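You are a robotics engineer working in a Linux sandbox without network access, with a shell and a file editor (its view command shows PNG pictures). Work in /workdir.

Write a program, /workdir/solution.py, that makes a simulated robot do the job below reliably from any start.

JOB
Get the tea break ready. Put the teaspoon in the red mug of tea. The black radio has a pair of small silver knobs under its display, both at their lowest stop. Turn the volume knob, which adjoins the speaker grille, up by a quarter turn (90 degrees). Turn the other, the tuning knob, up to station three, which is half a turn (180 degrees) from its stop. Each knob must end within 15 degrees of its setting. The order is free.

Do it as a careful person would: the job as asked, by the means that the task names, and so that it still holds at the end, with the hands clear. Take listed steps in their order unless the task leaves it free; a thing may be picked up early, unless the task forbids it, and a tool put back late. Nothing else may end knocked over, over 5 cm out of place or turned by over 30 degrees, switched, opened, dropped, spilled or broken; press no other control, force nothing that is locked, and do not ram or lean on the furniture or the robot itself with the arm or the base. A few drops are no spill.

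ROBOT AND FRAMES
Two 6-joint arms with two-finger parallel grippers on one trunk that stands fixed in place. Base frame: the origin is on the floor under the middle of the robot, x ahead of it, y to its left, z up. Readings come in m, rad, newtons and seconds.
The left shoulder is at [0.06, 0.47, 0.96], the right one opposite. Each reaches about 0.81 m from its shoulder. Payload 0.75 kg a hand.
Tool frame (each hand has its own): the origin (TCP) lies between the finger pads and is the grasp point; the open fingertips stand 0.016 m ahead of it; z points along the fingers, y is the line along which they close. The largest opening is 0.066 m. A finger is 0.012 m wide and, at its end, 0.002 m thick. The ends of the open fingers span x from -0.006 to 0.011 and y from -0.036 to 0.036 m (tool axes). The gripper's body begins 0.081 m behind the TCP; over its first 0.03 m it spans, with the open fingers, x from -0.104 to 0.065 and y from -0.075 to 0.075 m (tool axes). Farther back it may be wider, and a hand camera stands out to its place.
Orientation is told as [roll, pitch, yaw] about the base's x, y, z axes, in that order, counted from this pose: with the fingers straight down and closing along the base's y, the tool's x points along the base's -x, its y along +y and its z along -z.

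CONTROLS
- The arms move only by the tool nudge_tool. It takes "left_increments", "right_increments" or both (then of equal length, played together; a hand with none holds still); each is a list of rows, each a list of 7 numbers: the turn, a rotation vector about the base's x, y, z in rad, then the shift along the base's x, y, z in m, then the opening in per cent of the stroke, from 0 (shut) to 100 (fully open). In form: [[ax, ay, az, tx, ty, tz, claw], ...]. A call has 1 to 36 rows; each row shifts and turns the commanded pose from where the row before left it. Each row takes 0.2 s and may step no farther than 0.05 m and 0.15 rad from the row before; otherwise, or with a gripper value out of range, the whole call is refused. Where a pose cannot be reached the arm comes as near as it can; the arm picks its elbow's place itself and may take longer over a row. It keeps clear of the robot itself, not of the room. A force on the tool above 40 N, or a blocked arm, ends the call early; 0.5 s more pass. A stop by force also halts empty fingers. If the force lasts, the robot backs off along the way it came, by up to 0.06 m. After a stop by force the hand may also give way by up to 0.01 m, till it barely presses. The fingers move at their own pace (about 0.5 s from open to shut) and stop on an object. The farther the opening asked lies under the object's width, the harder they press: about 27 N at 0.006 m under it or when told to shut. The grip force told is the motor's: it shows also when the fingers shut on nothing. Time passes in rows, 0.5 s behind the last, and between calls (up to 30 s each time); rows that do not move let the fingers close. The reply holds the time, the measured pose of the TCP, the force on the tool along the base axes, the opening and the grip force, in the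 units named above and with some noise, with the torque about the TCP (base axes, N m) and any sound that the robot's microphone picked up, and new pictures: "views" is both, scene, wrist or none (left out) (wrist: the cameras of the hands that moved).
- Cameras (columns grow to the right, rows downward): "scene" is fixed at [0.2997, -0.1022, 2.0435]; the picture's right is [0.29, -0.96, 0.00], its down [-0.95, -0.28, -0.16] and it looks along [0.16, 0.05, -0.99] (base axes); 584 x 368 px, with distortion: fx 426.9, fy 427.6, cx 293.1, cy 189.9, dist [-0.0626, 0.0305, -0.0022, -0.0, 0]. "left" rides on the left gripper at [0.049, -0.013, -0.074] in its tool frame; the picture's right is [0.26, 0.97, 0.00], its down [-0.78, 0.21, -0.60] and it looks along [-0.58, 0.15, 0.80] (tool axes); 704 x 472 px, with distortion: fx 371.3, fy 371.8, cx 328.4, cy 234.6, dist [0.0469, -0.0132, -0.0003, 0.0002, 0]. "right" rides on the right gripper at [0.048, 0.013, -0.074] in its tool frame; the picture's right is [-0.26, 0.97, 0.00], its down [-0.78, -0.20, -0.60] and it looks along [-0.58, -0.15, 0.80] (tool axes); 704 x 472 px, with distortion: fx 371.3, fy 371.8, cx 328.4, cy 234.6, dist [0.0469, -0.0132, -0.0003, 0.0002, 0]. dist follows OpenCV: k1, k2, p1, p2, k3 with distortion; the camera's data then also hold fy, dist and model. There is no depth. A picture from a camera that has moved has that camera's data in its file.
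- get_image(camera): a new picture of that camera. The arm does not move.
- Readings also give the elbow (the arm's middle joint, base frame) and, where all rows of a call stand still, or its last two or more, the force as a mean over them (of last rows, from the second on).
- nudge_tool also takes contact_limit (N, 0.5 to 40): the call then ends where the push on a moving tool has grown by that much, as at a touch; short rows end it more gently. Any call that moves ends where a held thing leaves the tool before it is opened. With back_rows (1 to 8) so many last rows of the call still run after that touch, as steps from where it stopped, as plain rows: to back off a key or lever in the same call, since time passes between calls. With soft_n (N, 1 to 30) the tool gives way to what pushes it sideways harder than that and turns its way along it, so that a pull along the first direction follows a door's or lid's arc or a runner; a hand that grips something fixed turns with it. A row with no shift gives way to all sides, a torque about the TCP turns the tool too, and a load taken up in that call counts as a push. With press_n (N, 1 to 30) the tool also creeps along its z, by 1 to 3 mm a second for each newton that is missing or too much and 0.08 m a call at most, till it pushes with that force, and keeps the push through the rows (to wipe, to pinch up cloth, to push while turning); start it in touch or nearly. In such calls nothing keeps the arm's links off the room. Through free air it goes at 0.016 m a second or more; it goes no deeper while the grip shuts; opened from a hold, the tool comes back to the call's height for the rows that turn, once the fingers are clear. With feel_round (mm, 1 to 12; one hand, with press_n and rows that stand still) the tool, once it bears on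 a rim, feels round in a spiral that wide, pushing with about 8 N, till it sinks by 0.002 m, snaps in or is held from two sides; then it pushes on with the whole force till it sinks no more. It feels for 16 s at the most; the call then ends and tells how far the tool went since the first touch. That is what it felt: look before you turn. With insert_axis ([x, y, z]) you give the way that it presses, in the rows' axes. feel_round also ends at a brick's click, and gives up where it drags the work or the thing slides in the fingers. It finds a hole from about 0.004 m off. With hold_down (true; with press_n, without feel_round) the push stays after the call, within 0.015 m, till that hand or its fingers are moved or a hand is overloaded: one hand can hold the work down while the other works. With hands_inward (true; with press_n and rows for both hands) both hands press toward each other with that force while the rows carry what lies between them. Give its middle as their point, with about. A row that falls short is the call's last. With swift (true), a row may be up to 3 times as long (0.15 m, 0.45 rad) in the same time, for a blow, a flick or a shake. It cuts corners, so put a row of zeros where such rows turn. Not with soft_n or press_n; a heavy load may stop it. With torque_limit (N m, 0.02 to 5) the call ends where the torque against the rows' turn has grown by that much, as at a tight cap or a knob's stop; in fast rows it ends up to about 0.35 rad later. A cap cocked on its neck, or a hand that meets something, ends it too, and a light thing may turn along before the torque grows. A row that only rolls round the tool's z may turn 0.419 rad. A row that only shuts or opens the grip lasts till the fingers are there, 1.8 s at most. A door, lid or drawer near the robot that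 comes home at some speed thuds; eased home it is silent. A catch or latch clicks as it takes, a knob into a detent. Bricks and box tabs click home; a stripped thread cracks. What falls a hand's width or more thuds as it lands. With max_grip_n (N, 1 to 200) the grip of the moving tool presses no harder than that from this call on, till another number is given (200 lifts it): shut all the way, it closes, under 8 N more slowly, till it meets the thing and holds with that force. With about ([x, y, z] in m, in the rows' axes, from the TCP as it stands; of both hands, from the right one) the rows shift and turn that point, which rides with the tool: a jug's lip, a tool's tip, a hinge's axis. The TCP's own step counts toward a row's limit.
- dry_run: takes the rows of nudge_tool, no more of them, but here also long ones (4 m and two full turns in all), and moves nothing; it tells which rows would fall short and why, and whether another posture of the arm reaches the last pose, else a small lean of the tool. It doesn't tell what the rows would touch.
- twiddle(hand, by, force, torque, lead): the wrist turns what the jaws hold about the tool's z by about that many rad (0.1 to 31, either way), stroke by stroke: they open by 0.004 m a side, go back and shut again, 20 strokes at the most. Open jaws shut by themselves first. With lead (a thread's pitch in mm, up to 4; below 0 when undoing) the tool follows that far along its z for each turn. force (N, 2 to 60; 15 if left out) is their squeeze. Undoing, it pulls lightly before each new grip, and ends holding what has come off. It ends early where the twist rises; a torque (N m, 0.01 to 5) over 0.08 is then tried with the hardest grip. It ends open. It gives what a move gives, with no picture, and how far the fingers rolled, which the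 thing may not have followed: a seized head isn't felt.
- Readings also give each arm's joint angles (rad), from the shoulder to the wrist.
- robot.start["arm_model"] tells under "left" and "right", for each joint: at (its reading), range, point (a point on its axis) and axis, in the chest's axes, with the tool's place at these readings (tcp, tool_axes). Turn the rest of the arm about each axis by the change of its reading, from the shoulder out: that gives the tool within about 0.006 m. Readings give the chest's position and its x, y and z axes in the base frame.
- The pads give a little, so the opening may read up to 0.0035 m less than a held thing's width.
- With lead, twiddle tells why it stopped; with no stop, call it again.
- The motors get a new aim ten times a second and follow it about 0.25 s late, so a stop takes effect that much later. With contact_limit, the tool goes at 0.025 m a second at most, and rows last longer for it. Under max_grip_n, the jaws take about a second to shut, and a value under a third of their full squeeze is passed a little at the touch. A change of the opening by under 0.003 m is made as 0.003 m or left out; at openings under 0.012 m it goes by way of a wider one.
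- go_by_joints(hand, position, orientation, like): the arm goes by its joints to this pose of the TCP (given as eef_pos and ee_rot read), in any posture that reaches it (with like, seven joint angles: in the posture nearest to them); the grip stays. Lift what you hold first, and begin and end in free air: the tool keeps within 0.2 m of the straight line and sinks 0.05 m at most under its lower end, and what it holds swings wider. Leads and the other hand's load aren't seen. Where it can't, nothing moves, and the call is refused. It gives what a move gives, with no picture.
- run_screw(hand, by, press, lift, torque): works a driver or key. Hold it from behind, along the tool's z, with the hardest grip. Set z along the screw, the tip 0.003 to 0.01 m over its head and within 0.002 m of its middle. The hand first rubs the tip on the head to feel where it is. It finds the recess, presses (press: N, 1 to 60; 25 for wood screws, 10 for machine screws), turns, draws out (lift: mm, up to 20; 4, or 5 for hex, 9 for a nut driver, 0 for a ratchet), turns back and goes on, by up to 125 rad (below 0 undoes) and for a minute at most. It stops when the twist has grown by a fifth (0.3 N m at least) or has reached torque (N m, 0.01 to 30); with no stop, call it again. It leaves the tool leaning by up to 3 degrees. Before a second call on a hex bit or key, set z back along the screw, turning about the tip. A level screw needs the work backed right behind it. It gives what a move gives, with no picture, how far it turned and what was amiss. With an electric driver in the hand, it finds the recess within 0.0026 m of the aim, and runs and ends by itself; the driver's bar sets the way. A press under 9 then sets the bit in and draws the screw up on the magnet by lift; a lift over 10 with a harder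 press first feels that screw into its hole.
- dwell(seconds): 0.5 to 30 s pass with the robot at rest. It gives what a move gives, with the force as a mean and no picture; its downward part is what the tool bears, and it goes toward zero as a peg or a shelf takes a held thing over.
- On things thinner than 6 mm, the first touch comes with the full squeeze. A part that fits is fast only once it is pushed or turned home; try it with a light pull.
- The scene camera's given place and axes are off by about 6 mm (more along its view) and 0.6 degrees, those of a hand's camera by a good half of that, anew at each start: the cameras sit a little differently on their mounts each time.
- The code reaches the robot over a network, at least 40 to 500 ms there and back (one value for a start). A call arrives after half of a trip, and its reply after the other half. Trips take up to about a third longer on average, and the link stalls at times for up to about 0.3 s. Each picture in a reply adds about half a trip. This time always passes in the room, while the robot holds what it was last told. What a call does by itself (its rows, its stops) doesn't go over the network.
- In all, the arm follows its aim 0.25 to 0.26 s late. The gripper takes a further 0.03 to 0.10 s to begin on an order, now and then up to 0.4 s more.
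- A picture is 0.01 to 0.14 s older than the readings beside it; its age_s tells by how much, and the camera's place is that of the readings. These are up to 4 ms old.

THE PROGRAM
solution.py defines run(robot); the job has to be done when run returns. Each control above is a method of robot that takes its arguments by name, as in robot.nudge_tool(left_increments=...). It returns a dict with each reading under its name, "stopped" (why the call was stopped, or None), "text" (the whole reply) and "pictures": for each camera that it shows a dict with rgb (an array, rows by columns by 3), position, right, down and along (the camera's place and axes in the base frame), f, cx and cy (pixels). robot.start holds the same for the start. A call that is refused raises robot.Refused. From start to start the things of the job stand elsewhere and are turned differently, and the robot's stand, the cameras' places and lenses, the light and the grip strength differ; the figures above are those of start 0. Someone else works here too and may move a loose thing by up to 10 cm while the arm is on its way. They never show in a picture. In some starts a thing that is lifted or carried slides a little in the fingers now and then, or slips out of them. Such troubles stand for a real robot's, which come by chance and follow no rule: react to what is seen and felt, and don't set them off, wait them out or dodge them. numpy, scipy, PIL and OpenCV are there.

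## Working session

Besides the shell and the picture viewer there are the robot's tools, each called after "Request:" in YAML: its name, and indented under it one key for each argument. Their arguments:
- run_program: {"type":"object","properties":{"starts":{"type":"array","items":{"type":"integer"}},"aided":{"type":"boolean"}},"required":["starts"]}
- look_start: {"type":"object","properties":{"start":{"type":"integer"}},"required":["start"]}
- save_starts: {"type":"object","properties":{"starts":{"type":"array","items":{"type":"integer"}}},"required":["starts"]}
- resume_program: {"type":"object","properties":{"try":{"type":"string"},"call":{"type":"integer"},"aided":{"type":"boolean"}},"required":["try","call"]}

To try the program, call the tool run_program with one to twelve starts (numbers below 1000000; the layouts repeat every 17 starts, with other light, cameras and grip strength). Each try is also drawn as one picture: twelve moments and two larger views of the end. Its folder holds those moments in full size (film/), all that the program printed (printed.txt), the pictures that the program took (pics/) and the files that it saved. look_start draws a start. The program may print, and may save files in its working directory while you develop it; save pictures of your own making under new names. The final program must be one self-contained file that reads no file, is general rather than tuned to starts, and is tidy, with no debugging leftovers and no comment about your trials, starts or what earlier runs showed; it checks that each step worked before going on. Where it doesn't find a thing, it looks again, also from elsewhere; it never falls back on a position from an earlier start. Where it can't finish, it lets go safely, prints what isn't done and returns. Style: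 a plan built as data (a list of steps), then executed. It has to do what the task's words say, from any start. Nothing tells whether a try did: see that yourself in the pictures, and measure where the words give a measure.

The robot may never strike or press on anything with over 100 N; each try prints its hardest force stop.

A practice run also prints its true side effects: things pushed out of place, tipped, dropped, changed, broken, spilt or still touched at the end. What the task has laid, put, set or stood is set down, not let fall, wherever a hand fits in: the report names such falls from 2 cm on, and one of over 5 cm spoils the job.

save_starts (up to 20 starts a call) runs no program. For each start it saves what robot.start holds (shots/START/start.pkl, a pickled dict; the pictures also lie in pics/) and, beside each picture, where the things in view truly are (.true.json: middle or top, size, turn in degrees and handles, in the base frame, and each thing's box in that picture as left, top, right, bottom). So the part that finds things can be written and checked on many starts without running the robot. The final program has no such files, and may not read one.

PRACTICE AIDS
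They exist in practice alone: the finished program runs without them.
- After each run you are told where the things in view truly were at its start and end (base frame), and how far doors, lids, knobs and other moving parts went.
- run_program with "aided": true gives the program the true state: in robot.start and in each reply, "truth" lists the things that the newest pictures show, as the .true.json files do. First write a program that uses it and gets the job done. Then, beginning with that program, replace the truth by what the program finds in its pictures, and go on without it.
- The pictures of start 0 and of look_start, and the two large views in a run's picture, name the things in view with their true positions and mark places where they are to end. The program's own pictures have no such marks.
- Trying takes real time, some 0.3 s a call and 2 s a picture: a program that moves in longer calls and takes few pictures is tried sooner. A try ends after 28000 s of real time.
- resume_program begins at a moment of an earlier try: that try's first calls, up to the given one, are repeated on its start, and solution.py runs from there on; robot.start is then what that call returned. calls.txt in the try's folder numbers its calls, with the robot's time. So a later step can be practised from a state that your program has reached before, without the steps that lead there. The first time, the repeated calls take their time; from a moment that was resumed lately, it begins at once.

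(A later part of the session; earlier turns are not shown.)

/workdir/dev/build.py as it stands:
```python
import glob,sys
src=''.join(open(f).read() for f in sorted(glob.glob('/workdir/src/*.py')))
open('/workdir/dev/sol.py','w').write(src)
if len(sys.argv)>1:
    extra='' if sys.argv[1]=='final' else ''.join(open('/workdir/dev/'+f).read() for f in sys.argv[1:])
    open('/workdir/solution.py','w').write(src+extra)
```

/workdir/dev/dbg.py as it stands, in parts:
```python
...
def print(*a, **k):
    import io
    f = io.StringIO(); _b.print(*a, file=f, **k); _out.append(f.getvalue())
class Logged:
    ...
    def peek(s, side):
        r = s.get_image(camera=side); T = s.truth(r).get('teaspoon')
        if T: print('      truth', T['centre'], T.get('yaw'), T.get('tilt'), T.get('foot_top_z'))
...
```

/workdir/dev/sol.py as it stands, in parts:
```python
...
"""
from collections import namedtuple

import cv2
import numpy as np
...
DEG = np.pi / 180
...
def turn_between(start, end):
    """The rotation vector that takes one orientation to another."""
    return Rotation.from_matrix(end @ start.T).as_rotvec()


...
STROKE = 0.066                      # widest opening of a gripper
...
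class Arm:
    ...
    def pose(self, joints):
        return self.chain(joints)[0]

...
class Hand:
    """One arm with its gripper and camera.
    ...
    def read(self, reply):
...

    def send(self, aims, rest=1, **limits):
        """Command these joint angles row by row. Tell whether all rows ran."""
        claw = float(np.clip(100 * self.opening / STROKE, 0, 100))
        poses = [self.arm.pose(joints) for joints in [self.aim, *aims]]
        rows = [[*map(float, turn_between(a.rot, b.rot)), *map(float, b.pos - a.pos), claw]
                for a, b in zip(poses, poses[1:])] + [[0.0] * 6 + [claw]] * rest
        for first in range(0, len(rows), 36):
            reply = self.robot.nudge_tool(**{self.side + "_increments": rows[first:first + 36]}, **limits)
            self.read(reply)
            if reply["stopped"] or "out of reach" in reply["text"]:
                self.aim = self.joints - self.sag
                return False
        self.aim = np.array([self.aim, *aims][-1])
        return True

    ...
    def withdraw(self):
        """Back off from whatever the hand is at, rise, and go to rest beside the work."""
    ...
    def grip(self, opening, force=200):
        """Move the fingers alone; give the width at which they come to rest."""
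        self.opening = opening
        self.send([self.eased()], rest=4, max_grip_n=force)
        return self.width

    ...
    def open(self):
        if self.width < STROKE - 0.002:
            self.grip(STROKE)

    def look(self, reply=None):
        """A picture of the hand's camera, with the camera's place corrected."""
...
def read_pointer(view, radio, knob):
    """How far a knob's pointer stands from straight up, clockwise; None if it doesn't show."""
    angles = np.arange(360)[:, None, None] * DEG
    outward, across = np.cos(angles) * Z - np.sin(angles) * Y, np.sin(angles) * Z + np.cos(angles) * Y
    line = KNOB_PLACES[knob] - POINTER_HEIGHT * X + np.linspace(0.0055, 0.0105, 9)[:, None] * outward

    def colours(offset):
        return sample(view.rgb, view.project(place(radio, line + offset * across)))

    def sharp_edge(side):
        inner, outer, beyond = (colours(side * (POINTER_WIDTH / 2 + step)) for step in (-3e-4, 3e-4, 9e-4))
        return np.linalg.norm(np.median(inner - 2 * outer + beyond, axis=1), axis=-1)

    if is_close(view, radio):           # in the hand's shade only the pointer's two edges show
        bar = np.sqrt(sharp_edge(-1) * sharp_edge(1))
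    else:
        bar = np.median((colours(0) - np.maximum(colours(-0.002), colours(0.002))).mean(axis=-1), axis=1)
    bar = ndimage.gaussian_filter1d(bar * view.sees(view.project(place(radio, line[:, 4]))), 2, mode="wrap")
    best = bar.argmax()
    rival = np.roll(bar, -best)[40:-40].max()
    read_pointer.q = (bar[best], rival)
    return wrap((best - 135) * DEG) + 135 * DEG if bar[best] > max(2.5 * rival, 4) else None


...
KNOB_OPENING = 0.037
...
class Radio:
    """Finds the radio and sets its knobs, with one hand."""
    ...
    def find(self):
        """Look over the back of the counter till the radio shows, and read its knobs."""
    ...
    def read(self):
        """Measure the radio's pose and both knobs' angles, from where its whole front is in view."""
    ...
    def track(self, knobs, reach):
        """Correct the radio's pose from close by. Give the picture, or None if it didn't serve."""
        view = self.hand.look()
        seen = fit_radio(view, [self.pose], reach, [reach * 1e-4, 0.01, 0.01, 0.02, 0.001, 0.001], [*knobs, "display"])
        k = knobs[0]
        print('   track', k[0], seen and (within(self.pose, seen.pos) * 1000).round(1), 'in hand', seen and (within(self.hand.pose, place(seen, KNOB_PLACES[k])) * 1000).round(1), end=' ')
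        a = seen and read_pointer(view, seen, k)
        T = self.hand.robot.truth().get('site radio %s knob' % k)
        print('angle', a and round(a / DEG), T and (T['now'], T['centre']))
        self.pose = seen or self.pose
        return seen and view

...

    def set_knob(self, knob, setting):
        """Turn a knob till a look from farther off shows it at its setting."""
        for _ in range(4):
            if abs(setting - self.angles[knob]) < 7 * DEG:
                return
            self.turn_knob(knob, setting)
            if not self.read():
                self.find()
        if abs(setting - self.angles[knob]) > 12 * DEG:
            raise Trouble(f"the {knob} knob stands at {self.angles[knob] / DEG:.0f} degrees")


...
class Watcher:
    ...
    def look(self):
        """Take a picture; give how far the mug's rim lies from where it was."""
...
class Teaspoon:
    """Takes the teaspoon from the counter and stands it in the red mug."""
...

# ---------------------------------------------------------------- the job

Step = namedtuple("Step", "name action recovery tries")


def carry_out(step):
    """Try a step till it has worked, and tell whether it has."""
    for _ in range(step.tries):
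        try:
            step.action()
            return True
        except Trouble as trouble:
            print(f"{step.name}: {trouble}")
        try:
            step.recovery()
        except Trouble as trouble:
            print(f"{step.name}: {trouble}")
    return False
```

```bash
cd /workdir && cat src/80_spoon.py
```

```text
# ---------------------------------------------------------------- handling the spoon

EMPTY_GRIP = 0.0005                 # fingers that are shut farther hold nothing
ALL_YAWS = np.arange(0, 360, 6) * DEG


def yaw_of(pose):
    return np.arctan2(pose.rot[1, 0], pose.rot[0, 0])


def levelled(pose):
    return Pose(pose.pos, turn(Z * yaw_of(pose)))


class Watcher:
    """The free hand, which watches from the side how the spoon goes into the mug."""

    def __init__(self, hand, table, carrier):
        self.hand, planner = hand, Planner(hand, table)
        hand.opening = STROKE
        planner.travel(planner.watchpoint(carrier), hand_hull(STROKE))
        self.rim = table.mug
        self.look()
        self.empty = self.view                  # the picture without the spoon

    def look(self):
        """Take a picture; give how far the mug's rim lies from where it was."""
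        self.view = self.hand.look()
        before, seen = self.rim, find_mug(self.view, self.rim, 0.13)
        if seen is None:
            raise Trouble("the mug can't be seen from the side")
        self.rim = seen
        print('   watch', ((seen - before) * 1000).round(), np.round(fit_mug.q, 2), len(self.hand.robot.log))  # DBG
        return seen - before

    def hanging(self, spoon, hinge):
        """Where the spoon truly hangs, if it is meant to have this pose from the mug's rim.

        Gives how far the place of the grip is shifted, and the spoon's turn about the hinge there.
        """
        aside, rise, swing = combinations(*[np.arange(-0.036, 0.037, 0.003)] * 2, np.arange(-45, 46, 3) * DEG)
        rot = Rotation.from_rotvec(swing[:, None] * hinge).as_matrix() @ spoon.rot
        shifts = aside[:, None] * unit(np.cross(hinge, Z)) + rise[:, None] * Z
        poses = Pose(self.rim + place(spoon, HANDLE_GRIP * X) + shifts - HANDLE_GRIP * rot[..., 0], rot)
        scores = trace_spoon(self.view, new_marks(self.view, self.empty), poses, -0.015, 0.07)
        best = (scores - 0.3 * swing ** 2 - 80 * (aside ** 2 + rise ** 2)).argmax()
        print('   hanging %.2f' % scores[best], round(aside[best] * 1000), round(rise[best] * 1000), round(swing[best] / DEG), 'tip', ((place(pick(poses, best), SPOON_TIP) - self.rim) * 1000).round())  # DBG
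        self.hand.robot.note('trace', self.hand.side, tuple(pick(poses, best)))  # DBG
        if scores[best] < 0.35:
            raise Trouble("the spoon doesn't show over the mug")
        return shifts[best], turn(swing[best] * hinge)

    def sees_spoon_in_mug(self):
        """Whether a handle now stands out of the mug."""
        self.look()
        azimuth, lean, off = combinations(np.arange(0, 360, 4) * DEG, np.arange(0, 41, 4) * DEG, [0.024, 0.03, 0.036])
        rot = turns("ZY", azimuth, np.pi / 2 + lean)
        rests = self.rim + off[:, None] * (turns("Z", azimuth) @ X)
        poses = Pose(rests - np.einsum("nij,nj->ni", rot, spoon_line(0.07 - MUG_DEPTH / np.cos(lean))), rot)
        scores = trace_spoon(self.view, new_marks(self.view, self.empty), poses, -0.028, -0.07)
        print('   in mug %.2f' % scores.max())  # DBG
        self.hand.robot.note('trace', self.hand.side, tuple(pick(poses, scores.argmax())))  # DBG
        return scores.max() > 0.35


class Teaspoon:
    """Takes the teaspoon from the counter and stands it in the red mug."""

    def __init__(self, robot, hands):
        self.robot, self.hands = robot, hands
        self.table = self.planner = self.hand = self.watcher = None
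        self.pose = None                        # on the counter
        self.grasp = None
        self.held = None                        # its pose in the tool frame, while it is in the fingers
        self.doubted = []                       # places where a hand didn't find it
        self.relaid = 0
        self.done = False

    def overviews(self):
        """Pictures of the counter from above: from the fixed camera, then from the hands."""
        yield View(self.robot.get_image(camera="scene")["pictures"]["scene"])
        for hand, side in zip(self.hands, (1, -1)):
            for y in (0.22, 0.04):
                rot = turn(Z * -0.5 * side) @ turn(Y * 10 * DEG) @ FINGERS_DOWN
                hand.swing_to(hand.arm.solve(Pose(np.array([0.33, side * y + 0.06, COUNTER + 0.22]), rot)))
                hand.open()
                view = hand.look()
                hand.withdraw()
                yield view

    def doubts(self, spot):
        return sum(np.linalg.norm(spot - doubted) < 0.02 for doubted in self.doubted)

    def survey(self):
        """With both hands out of the way, find the spoon, the mug and what stands near them."""
        for hand in self.hands:
            hand.withdraw()
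        self.table = self.planner = self.hand = self.watcher = self.pose = None
        for view in self.overviews():
            if self.table is None:
                self.table = Table(view)
            elif self.table.mug is None:
                rim = find_mug(view, WORK_AREA[0] + MUG_HEIGHT * Z, WORK_AREA[1])
                if rim is not None:
                    self.table.put_mug(rim)
            guesses = [(score - 0.2 * self.doubts(pose.pos), pose) for score, pose in guess_spoons(view, *WORK_AREA, ALL_YAWS)
                       if self.table.clearance(place(pose, SPOON_BODY)) > -0.008]
            score, pose = max(guesses, key=lambda guess: guess[0], default=(0, None))
            if self.pose is None and score > 0.4:
                self.pose = pose
            if self.pose is not None and self.table.mug is not None:
                print('survey %.2f' % score, self.pose.pos, round(yaw_of(self.pose) / DEG), self.table.mug, len(self.table.posts))  # DBG
                return
        raise Trouble(f"the {'spoon' if self.pose is None else 'red mug'} wasn't found")

    def plan(self):
        """The steps that take the spoon into the mug, or else to where it lies better for that."""
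        options = []
        for hand in self.hands:
            planner = Planner(hand, self.table)
            cost, grasp = planner.straight_in(self.pose)
            options.append((cost, planner, [(self.pick_up, grasp), (self.bring_over_mug,), (self.stand_in_mug,)]))
            if cost > 1:
                cost, grasp, spot = planner.laid_anew(self.pose)
                options.append((cost + 0.6 + self.relaid, planner, [(self.pick_up, grasp), (self.lay_down, spot)]))
        cost, self.planner, steps = min(options, key=lambda option: option[0])
        if not np.isfinite(cost):
            raise Trouble("no hand can get at the spoon")
        self.hand = self.planner.hand
        print('plan', self.hand.side, [round(float(o[0]), 2) for o in options], steps[1][0].__name__, (Rotation.from_matrix(steps[0][1].rot @ FINGERS_DOWN).as_euler('XYZ') / DEG).round())  # DBG
        return steps

    def hull(self):
        spoon = [] if self.held is None else [place(self.held, SPOON_BODY)]
        return np.vstack([hand_hull(self.hand.width), *spoon])

    def travel(self, goal):
        self.planner.travel(goal, self.hull())

    def look_at(self, points, near, distance):
        self.travel(self.planner.viewpoint(self.hand.look(), points, near, distance, self.hull()))
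        return self.hand.look()

    def make_out(self):
        """Measure the spoon's pose with the hand's camera."""
        self.hand.grip(LOOK_OPENING)
        frame = np.column_stack(combinations(np.linspace(-0.085, 0.085, 7), [-0.015, 0.015], [0.007]))
        for distance in (0.15, 0.2):
            view = self.look_at(place(self.pose, frame), grasp_pose(self.pose, self.grasp, 0.07), distance)
            yaws = yaw_of(self.pose) + np.arange(-20, 21, 5) * DEG
            _, guess = guess_spoons(view, self.pose.pos, 0.05, yaws)[0]
            seen = fit_spoon(view, guess, [0.006, 0.006, 0.001, 0.03, 0.005, 0.07])
            print('   seen', seen and (within(self.pose, seen.pos) * 1000).round(), np.round(fit_spoon.q, 2), len(self.robot.log))  # DBG
            if seen:
                break
        if not seen or np.linalg.norm((seen.pos - self.pose.pos)[:2]) > 0.03 and not self.doubts(self.pose.pos):
            self.doubted.append(self.pose.pos)
            raise Trouble("the spoon isn't where it seemed to be")
        self.planner.offset = seen.pos - self.pose.pos
        self.pose = levelled(seen)

    def pick_up(self, grasp):
        """Steer the fingers down beside the handle, feel for the counter, and pinch."""
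        hand, self.grasp = self.hand, grasp
        self.make_out()
        self.travel(grasp_pose(self.pose, grasp, APPROACH))
        for height, opening in ((0.02, LOOK_OPENING), (0.01, PINCH_OPENING)):
            seen = fit_spoon(hand.look(), self.pose, [0.001, 0.003, 0.001, 0.02, 0.004, 0.02])
            print('   near', seen and (within(self.pose, seen.pos) * 1000).round(), np.round(fit_spoon.q, 2), len(self.robot.log))  # DBG
            if seen is None or np.linalg.norm(seen.pos - self.pose.pos) > 0.018:
                raise Trouble("the spoon doesn't show under the hand")
            self.pose, hand.opening = levelled(seen), opening
            hand.go(grasp_pose(self.pose, grasp, height), 0.008)
        spot = grasp_pose(self.pose, grasp).pos
        if not hand.touch_down(spot, 0.04):
            raise Trouble("the fingers didn't find the counter")
        print('   touch', ((hand.pose.pos - spot) @ self.pose.rot * 1000).round(1))  # DBG
        self.pose = shifted(self.pose, (hand.pose.pos[2] - spot[2]) * Z)
        if abs(hand.pose.rot[2, 1]) > np.sin(8 * DEG):
            hand.squeeze(0.013)
            hand.touch_down(hand.pose.pos, 0.006)
        if not EMPTY_GRIP < hand.squeeze(0) < 0.013:
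            raise Trouble("the fingers missed the spoon")
        self.held = in_hand(Grasp(within(self.pose, place(hand.pose, TIP))[0], grasp.rot))
        hand.go(grasp_pose(self.pose, grasp, APPROACH), 0.01)
        self.check_hold()

    def check_hold(self):
        print('   hold', self.hand.width, len(self.robot.log))  # DBG
        self.robot.peek(self.hand.side)  # DBG
        if self.hand.width < EMPTY_GRIP:
            raise Trouble("the spoon slipped out of the fingers")

    def lay_down(self, spot):
        """Lay the spoon on the counter at this pose."""
        hand, grasp = self.hand, self.grasp
        spot = shifted(spot, (self.pose.pos[2] - spot.pos[2]) * Z)
        self.travel(grasp_pose(spot, grasp, APPROACH))
        self.check_hold()
        hand.go(grasp_pose(spot, grasp, 0.015), 0.008)
        hand.touch_down(grasp_pose(spot, grasp).pos, 0.045)
        print()  # DBG
        hand.squeeze(PINCH_OPENING)
        self.held = None
        self.relaid += 1
        hand.go(grasp_pose(spot, grasp, APPROACH), 0.01)

    def locate_mug(self):
        """Measure where the mug stands with the hand's camera; if it has been moved, look round for it."""
        planner = self.planner
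        for span, distance in ((0.05, 0.16), (0.12, 0.28), (0.05, 0.18), (0.14, 0.35), (0.05, 0.2)):
            view = self.look_at(circle(planner.rim(), X, Y, span, 16)[:, 0], self.entry().over, distance)
            seen = find_mug(view, planner.rim(), 0.13)
            print('   mug', None if seen is None else ((seen - planner.rim()) * 1000).round(), np.round(fit_mug.q, 2), len(self.robot.log))  # DBG
            if seen is None:
                continue
            if np.linalg.norm((seen - planner.rim())[:2]) > 0.035:
                self.table.put_mug(seen - planner.offset)
            elif span < 0.1:
                planner.offset = seen - self.table.mug
                return
        raise Trouble("the mug isn't where it was")

    def entry(self, like=None):
        entry = self.planner.entry(self.held, like)
        if not np.isfinite(entry.cost):
            raise Trouble("the hand has no room at the mug")
        return entry

    def take_bearings(self):
        """Learn from the watching hand where the mug stands and how the spoon hangs in the fingers."""
        tool, planner = self.hand.pose, self.planner
        moved = self.watcher.look() * [1, 1, 0]
        if np.linalg.norm(moved) > 0.006:
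            self.table.put_mug(self.table.mug + moved)
        spoon = Pose(place(tool, self.held.pos) - planner.rim(), tool.rot @ self.held.rot)
        shift, swing = self.watcher.hanging(spoon, tool.rot[:, 1])
        rot = swing @ spoon.rot
        slide = max(shift @ -rot[:, 0], 0) * -rot[:, 0] / 2
        grip = place(spoon, HANDLE_GRIP * X) + planner.rim() + slide
        self.held = Pose(within(tool, grip - HANDLE_GRIP * rot[:, 0]), tool.rot.T @ rot)
        planner.offset = planner.offset - (shift - slide)

    def bring_over_mug(self):
        """Hang the spoon over the mug, till the other hand sees its bowl over the middle."""
        hand = self.hand
        self.locate_mug()
        over = self.entry().over
        self.travel(hand.arm.pose(hand.arm.solve(over) - 0.2 * (np.arange(6) == 1)))
        self.watcher = Watcher(next(other for other in self.hands if other is not hand), self.table, over)
        for _ in range(5):
            hand.go(over, 0.015)
            self.check_hold()
            self.take_bearings()
            over = self.entry(over.rot).over
            if np.linalg.norm(over.pos - hand.pose.pos) < 0.012 and np.linalg.norm(turn_between(over.rot, hand.pose.rot)) < 0.2:
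                return
        raise Trouble("the spoon doesn't come to hang over the mug")

    def stand_in_mug(self):
        """Lower the spoon bowl first to the bottom of the mug, and let it lean on the rim."""
        hand = self.hand
        _, over, inside = self.entry(hand.pose.rot)
        try:
            hand.go(between(over, inside, 0.15), 0.01)
            hand.go(inside, 0.01)
        except Trouble:
            hand.go(over, 0.01)
            raise
        print('   in', ((hand.pose.pos - inside.pos) * 1000).round(), hand.force, round(_, 2))  # DBG
        self.watcher.hand.look(); self.robot.peek(self.hand.side)  # DBG
        hand.squeeze(RELEASE_OPENING)
        self.held = None
        hand.go(shifted(inside, 0.02 * Z - 0.06 * inside.rot[:, 2]), 0.012)
        hand.withdraw()
        self.done = self.watcher.sees_spoon_in_mug()
        if not self.done:
            raise Trouble("the spoon doesn't show in the mug")

    def recover(self):
        """Lay the spoon back if the fingers still hold it; else see whether it has landed in the mug."""
        if self.held is not None and self.hand.width > EMPTY_GRIP:
            if self.watcher:
                self.watcher.hand.withdraw()
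            self.lay_down(self.pose)
        elif self.hand:
            self.held = None
            self.hand.squeeze(max(self.hand.width, RELEASE_OPENING))
            self.hand.withdraw()
            self.done = bool(self.watcher) and self.watcher.sees_spoon_in_mug()

    def put_in_mug(self):
        while not self.done:
            self.survey()
            for action, *arguments in self.plan():
                action(*arguments)
```

```bash
cd /workdir && cat dev/show.sh; ls runs | tail -20; dev/show.sh 021 'travel' | cut -c1-170 | head -150
```

```text
#!/bin/bash
# show.sh RUN [extra grep -v pattern]
for d in /workdir/runs/$1*; do echo "== ${d##*/}"; grep -v "travel\|  watch\|track\|  grip\|rolled${2:+\\|$2}" $d/dbg.txt | cut -c1-170 | sed 's/steps .* touch/touch/; s/steps .* hold/hold/; s/^ *steps.*//' | tr -s ' ' | tr '\n' '|' | sed 's/|survey/\nsurvey/g; s/|spoon:/\nspoon:/g'; echo; done
016_start2
016_start3
017_start12
018_start15
019_start0
019_start1
019_start2
019_start4
020_start17
020_start18
020_start19
020_start22
020_start24
020_start26
021_start18
021_start19
021_start20
021_start23
021_start25
021_start27
== 021_start18
survey 0.87 [0.476 0.21 0.91 ] 162 [0.48 0.106 1.005] 20|plan left [1.56, 2.38, inf, inf] bring_over_mug [ 20. -5. 180.]| seen [ 1. -1. 3.] [0.85 1. ] 8| near [-1. -7. 1.
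== 021_start19
survey 0.79 [0.534 0.126 0.91 ] 36 [0.35 0.084 1.005] 55|plan left [1.66, 1.86, inf, inf] bring_over_mug [-10. -10. -0.]| seen [ 1. -2. -3.] [0.92 1. ] 8| near [ 1. -4. 3
== 021_start20
survey 0.90 [0.388 0.224 0.91 ] 0 [0.384 0.132 1.005] 10|plan left [0.77, inf, inf] bring_over_mug [-15. -30. 180.]| seen [ 3. -7. 3.] [0.93 1. ] 8| near [-5. 1. -4.] [0.
== 021_start23
survey 0.80 [0.408 0.108 0.91 ] -24 [ 0.478 -0.03 1.005] 25|plan left [0.81, inf, inf] bring_over_mug [ 15. -30. 180.]| seen [15. 10. 2.] [0.97 0.88] 8| near [-2. -4. -3.
== 021_start25
survey 0.72 [0.5 0.132 0.91 ] 0 [ 0.32 -0.026 1.005] 42|plan left [1.15, 1.32, inf, inf] bring_over_mug [ 20. -20. 180.]| seen [ 9. 7. -2.] [0.78 0.98] 8| near [ 0. -0. 2
== 021_start27
survey 0.81 [0.48 0.144 0.91 ] -168 [0.44 0.02 1.005] 22|plan left [1.3, 2.02, inf, inf] bring_over_mug [ 15. -10. 180.]| seen [-9. -7. 2.] [0.94 1. ] 8| near [-2. -4. -4
```

```bash
cd /workdir && dev/show.sh 021 | fold -w 4000
```

```text
== 021_start18
survey 0.87 [0.476 0.21 0.91 ] 162 [0.48 0.106 1.005] 20|plan left [1.56, 2.38, inf, inf] bring_over_mug [ 20. -5. 180.]| seen [ 1. -1. 3.] [0.85 1. ] 8| near [-1. -7. 1.] [0.85 0.55] 10| near [0. 0. 1.] [0.82 0.52] 12| touch [ 0.5 -1.1 -0.3]| hold 0.0015 29| truth [0.48, 0.223, 0.951] 153.0 68 [0.931, 0.972]| mug [4. 6. 5.] [0.97 1. ] 33| hold 0.0015 37| truth [0.491, 0.098, 1.112] 79.0 92 [1.041, 1.183]| hanging 0.70 -3 0 3 tip [ 1. 7. 36.]| in [-2. -1. 1.] [ 1.5 -0.2 5.3] 1.2| truth [0.485, 0.099, 1.002] 83.0 91 [0.931, 1.072]| in mug 0.96|
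== 021_start19
survey 0.79 [0.534 0.126 0.91 ] 36 [0.35 0.084 1.005] 55|plan left [1.66, 1.86, inf, inf] bring_over_mug [-10. -10. -0.]| seen [ 1. -2. -3.] [0.92 1. ] 8| near [ 1. -4. 3.] [0.75 0.96] 10| near [ 5. -0. -3.] [0.78 1. ] 12| touch [-0.3 -0.7 2.2]| hold 0.0063 25| truth [0.539, 0.122, 0.941] 40.0 2 [0.934, 0.949]| mug [5. 4. 1.] [0.99 1. ] 29| hold 0.0063 33| truth [0.345, 0.067, 1.107] 50.0 75 [1.038, 1.177]| hanging 0.86 6 3 0 tip [ 2. 5. 34.]| in [ 1. -1. -1.] [ 3.3 -2. 5.9] 1.07| truth [0.352, 0.071, 0.995] 49.0 75 [0.926, 1.065]| in mug 0.72|
== 021_start20
survey 0.90 [0.388 0.224 0.91 ] 0 [0.384 0.132 1.005] 10|plan left [0.77, inf, inf] bring_over_mug [-15. -30. 180.]| seen [ 3. -7. 3.] [0.93 1. ] 8| near [-5. 1. -4.] [0.92 0.67] 10| near [-1. 0. -1.] [0.96 0.57] 12| touch [ 0.1 -0.8 5.2]| hold 0.0065 23| truth [0.39, 0.224, 0.949] 1.0 0 [0.941, 0.956]| mug [5. 7. 0.] [0.94 1. ] 27| hold 0.0065 31| truth [0.386, 0.126, 1.104] 89.0 84 [1.034, 1.175]| hanging 0.86 0 -3 6 tip [ 4. 9. 30.]| in [ 0. -1. -1.] [ 1.1 -0.7 4.7] 0.38| truth [0.383, 0.122, 0.992] 81.0 86 [0.921, 1.062]| in mug 0.94|
== 021_start23
survey 0.80 [0.408 0.108 0.91 ] -24 [ 0.478 -0.03 1.005] 25|plan left [0.81, inf, inf] bring_over_mug [ 15. -30. 180.]| seen [15. 10. 2.] [0.97 0.88] 8| near [-2. -4. -3.] [0.95 0.74] 10| near [ 0. -2. 2.] [0.95 0.63] 12| touch [ 0.4 -0.8 2.5]| hold 0.0065 24| truth [0.415, 0.113, 0.947] -25.0 1 [0.94, 0.955]| mug [-4. 3. 1.] [0.97 1. ] 28| hold 0.0067 32| truth [0.496, -0.019, 1.117] -137.0 88 [1.046, 1.188]| hanging 0.71 9 9 6 tip [ 1. 2. 45.]| in [0. 0. 5.] [ 0.7 -1.6 5.5] 0.78| truth [0.495, -0.015, 1.003] -121.0 89 [0.932, 1.074]| in mug 0.87|
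== 021_start25
survey 0.72 [0.5 0.132 0.91 ] 0 [ 0.32 -0.026 1.005] 42|plan left [1.15, 1.32, inf, inf] bring_over_mug [ 20. -20. 180.]| seen [ 9. 7. -2.] [0.78 0.98] 8| near [ 0. -0. 2.] [0.94 0.61] 10| near [ 2. -1. 5.] [0.97 0.56] 12| touch [-0.5 -0.6 -1.4]| hold 0.0017 26| truth [0.506, 0.128, 0.95] -15.0 68 [0.93, 0.97]| mug [-6. -1. -4.] [0.96 1. ] 30| hold 0.0017 34| truth [0.331, -0.038, 1.107] 40.0 97 [1.035, 1.178]| hanging 0.68 -9 0 0 tip [ 5. 8. 33.]| in [ 0. -1. 2.] [ 1.3 -2.1 5.6] 0.6| truth [0.327, -0.039, 0.99] 38.0 97 [0.918, 1.061]| in mug 0.83|
== 021_start27
survey 0.81 [0.48 0.144 0.91 ] -168 [0.44 0.02 1.005] 22|plan left [1.3, 2.02, inf, inf] bring_over_mug [ 15. -10. 180.]| seen [-9. -7. 2.] [0.94 1. ] 8| near [-2. -4. -4.] [0.89 0.52] 10| near [-0. -0. -2.] [0.82 0.5 ] 12| touch [-0.1 0.3 6.1]| hold 0.0016 25| truth [0.485, 0.156, 0.943] 179.0 70 [0.921, 0.965]| mug [-3. -1. -0.] [0.88 1. ] 29| hold 0.0012 33| truth [0.461, 0.016, 1.103] 103.0 93 [1.031, 1.174]| hanging 0.58 3 3 6 tip [-0. 5. 37.]| in [3. 0. 0.] [ 1.2 -4.2 4.6] 1.19| truth [0.459, 0.023, 0.989] 105.0 92 [0.918, 1.06]| in mug 0.81|
```

```bash
cd /workdir && python3 - <<'E'
import re
def sub(f, a, b, n=1):
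    s=open(f).read(); assert s.count(a)>=1, (f,a); s=s.replace(a,b) if n==0 else s.replace(a,b,n); open(f,'w').write(s)
# mark debug lines
for f in ('src/40_radio_eye.py','src/50_radio.py','src/60_table_eye.py'):
    out=[]
    for l in open(f).read().split('\n'):
        t=l.strip()
        if t.startswith(('print(','read_pointer.q','fit_spoon.q','fit_mug.q','k = knobs[0]','a = seen and read_pointer','T = self.hand.robot')) and not t.endswith('# DBG'):
            l+='  # DBG'
        out.append(l)
    open(f,'w').write('\n'.join(out))
sub('src/20_arm.py','''    def send(self, aims, rest=1, **limits):
        """Command these joint angles row by row. Tell whether all rows ran."""
        claw = float(np.clip(100 * self.opening / STROKE, 0, 100))
        poses = [self.arm.pose(joints) for joints in [self.aim, *aims]]
        rows = [[*map(float, turn_between(a.rot, b.rot)), *map(float, b.pos - a.pos), claw]
                for a, b in zip(poses, poses[1:])] + [[0.0] * 6 + [claw]] * rest
''','''    def steps(self, start, end):
        """The tool's turn and shift from one posture to the next, halved till each part fits in a row."""
        a, b = self.arm.pose(start), self.arm.pose(end)
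        turned, shift = turn_between(a.rot, b.rot), b.pos - a.pos
        if np.linalg.norm(turned) < 0.145 and np.linalg.norm(shift) < 0.048:
            return [np.r_[turned, shift].tolist()]
        return self.steps(start, (start + end) / 2) + self.steps((start + end) / 2, end)

    def send(self, aims, rest=1, **limits):
        """Command these joint angles row by row. Tell whether all rows ran."""
        claw = float(np.clip(100 * self.opening / STROKE, 0, 100))
        steps = [step for start, end in zip([self.aim, *aims], aims) for step in self.steps(start, end)]
        rows = [step + [claw] for step in steps + [[0.0] * 6] * rest]
''')
sub('src/50_radio.py','''    def set_knob(self, knob, setting):
        """Turn a knob till a look from farther off shows it at its setting."""
        for _ in range(4):
''','''    def let_go(self):
        """Free the fingers and come away; the radio is then looked for anew."""
        self.pose = None
        if self.hand.opening < KNOB_OPENING:
            self.hand.grip(KNOB_OPENING)
        self.hand.withdraw()

    def set_knob(self, knob, setting):
        """Turn a knob till a look from farther off shows it at its setting."""
        if self.pose is None:
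            self.find()
        for _ in range(4):
''')
sub('src/80_spoon.py','''            if cost > 1:
''','''            if cost > 1 and self.relaid < 4:
''')
sub('src/10_core.py','from collections import namedtuple\n','from collections import namedtuple\nfrom functools import partial\n')
open('src/90_main.py','w').write('''

# ---------------------------------------------------------------- the job

Step = namedtuple("Step", "name action recovery tries")


def attempt(name, action):
    """Run an action and tell whether it has worked. No fault may leave a hand in the middle of its work."""
    try:
        action()
        return True
    except Exception as trouble:
        print(f"{name}: {trouble}")
        if not isinstance(trouble, Trouble): print(_tb.format_exc()[-900:])  # DBG
        return False


def carry_out(step):
    """Try a step till it has worked, and tell whether it has."""
    for _ in range(step.tries):
        if attempt(step.name, step.action):
            return True
        attempt(step.name, step.recovery)
    return False


def run(robot):
    left, right = hands = [Hand(robot, side) for side in ("left", "right")]
    for hand in hands:
        hand.look(robot.start)
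    radio, spoon = Radio(right), Teaspoon(robot, hands)
    plan = [
        Step("turn the volume knob", partial(radio.set_knob, "volume", 90 * DEG), radio.let_go, 3),
        Step("turn the tuning knob", partial(radio.set_knob, "tuning", 180 * DEG), radio.let_go, 3),
        Step("put the teaspoon in the red mug", spoon.put_in_mug, spoon.recover, 8),
        Step("take the left hand clear", left.withdraw, left.open, 2),
        Step("take the right hand clear", right.withdraw, right.open, 2),
    ]
    undone = [step.name for step in plan if not carry_out(step)]
    print("Not done: " + "; ".join(undone) if undone else "The tea break is ready.")
''')
open('dev/build.py','w').write('''import glob,sys
src=''.join(open(f).read() for f in sorted(glob.glob('/workdir/src/*.py')))
open('/workdir/dev/sol.py','w').write(src)
if len(sys.argv)>1:
    if sys.argv[1]=='final':
        out='\\n'.join(l for l in src.split('\\n') if not l.endswith('# DBG'))
    else:
        out=src+''.join(open('/workdir/dev/'+f).read() for f in sys.argv[1:])
    compile(out,'solution.py','exec')
    open('/workdir/solution.py','w').write(out)
''')
open('dev/x12.py','w').write('''_run = run
@logged
def run(robot):
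    _run(robot)
    _b.print(''.join(l for l in _out if l.startswith(('turn the','put the','take the','Not done','The tea'))))
''')
E
cd dev && python3 build.py final && grep -n "print\|\.q\b\|truth" ../solution.py; python3 -m pyflakes ../solution.py 2>&1 | head; sed -i 's/        r = s.get_image(camera=side); T = s.truth(r)/        if "truth" not in s.last: return\n        r = s.get_image(camera=side); T = s.truth(r)/' dbg.py; python3 build.py dbg.py x12.py
```

```text
1559:        print(f"{name}: {trouble}")
1585:    print("Not done: " + "; ".join(undone) if undone else "The tea break is ready.")
python3.13: No module named pyflakes
```

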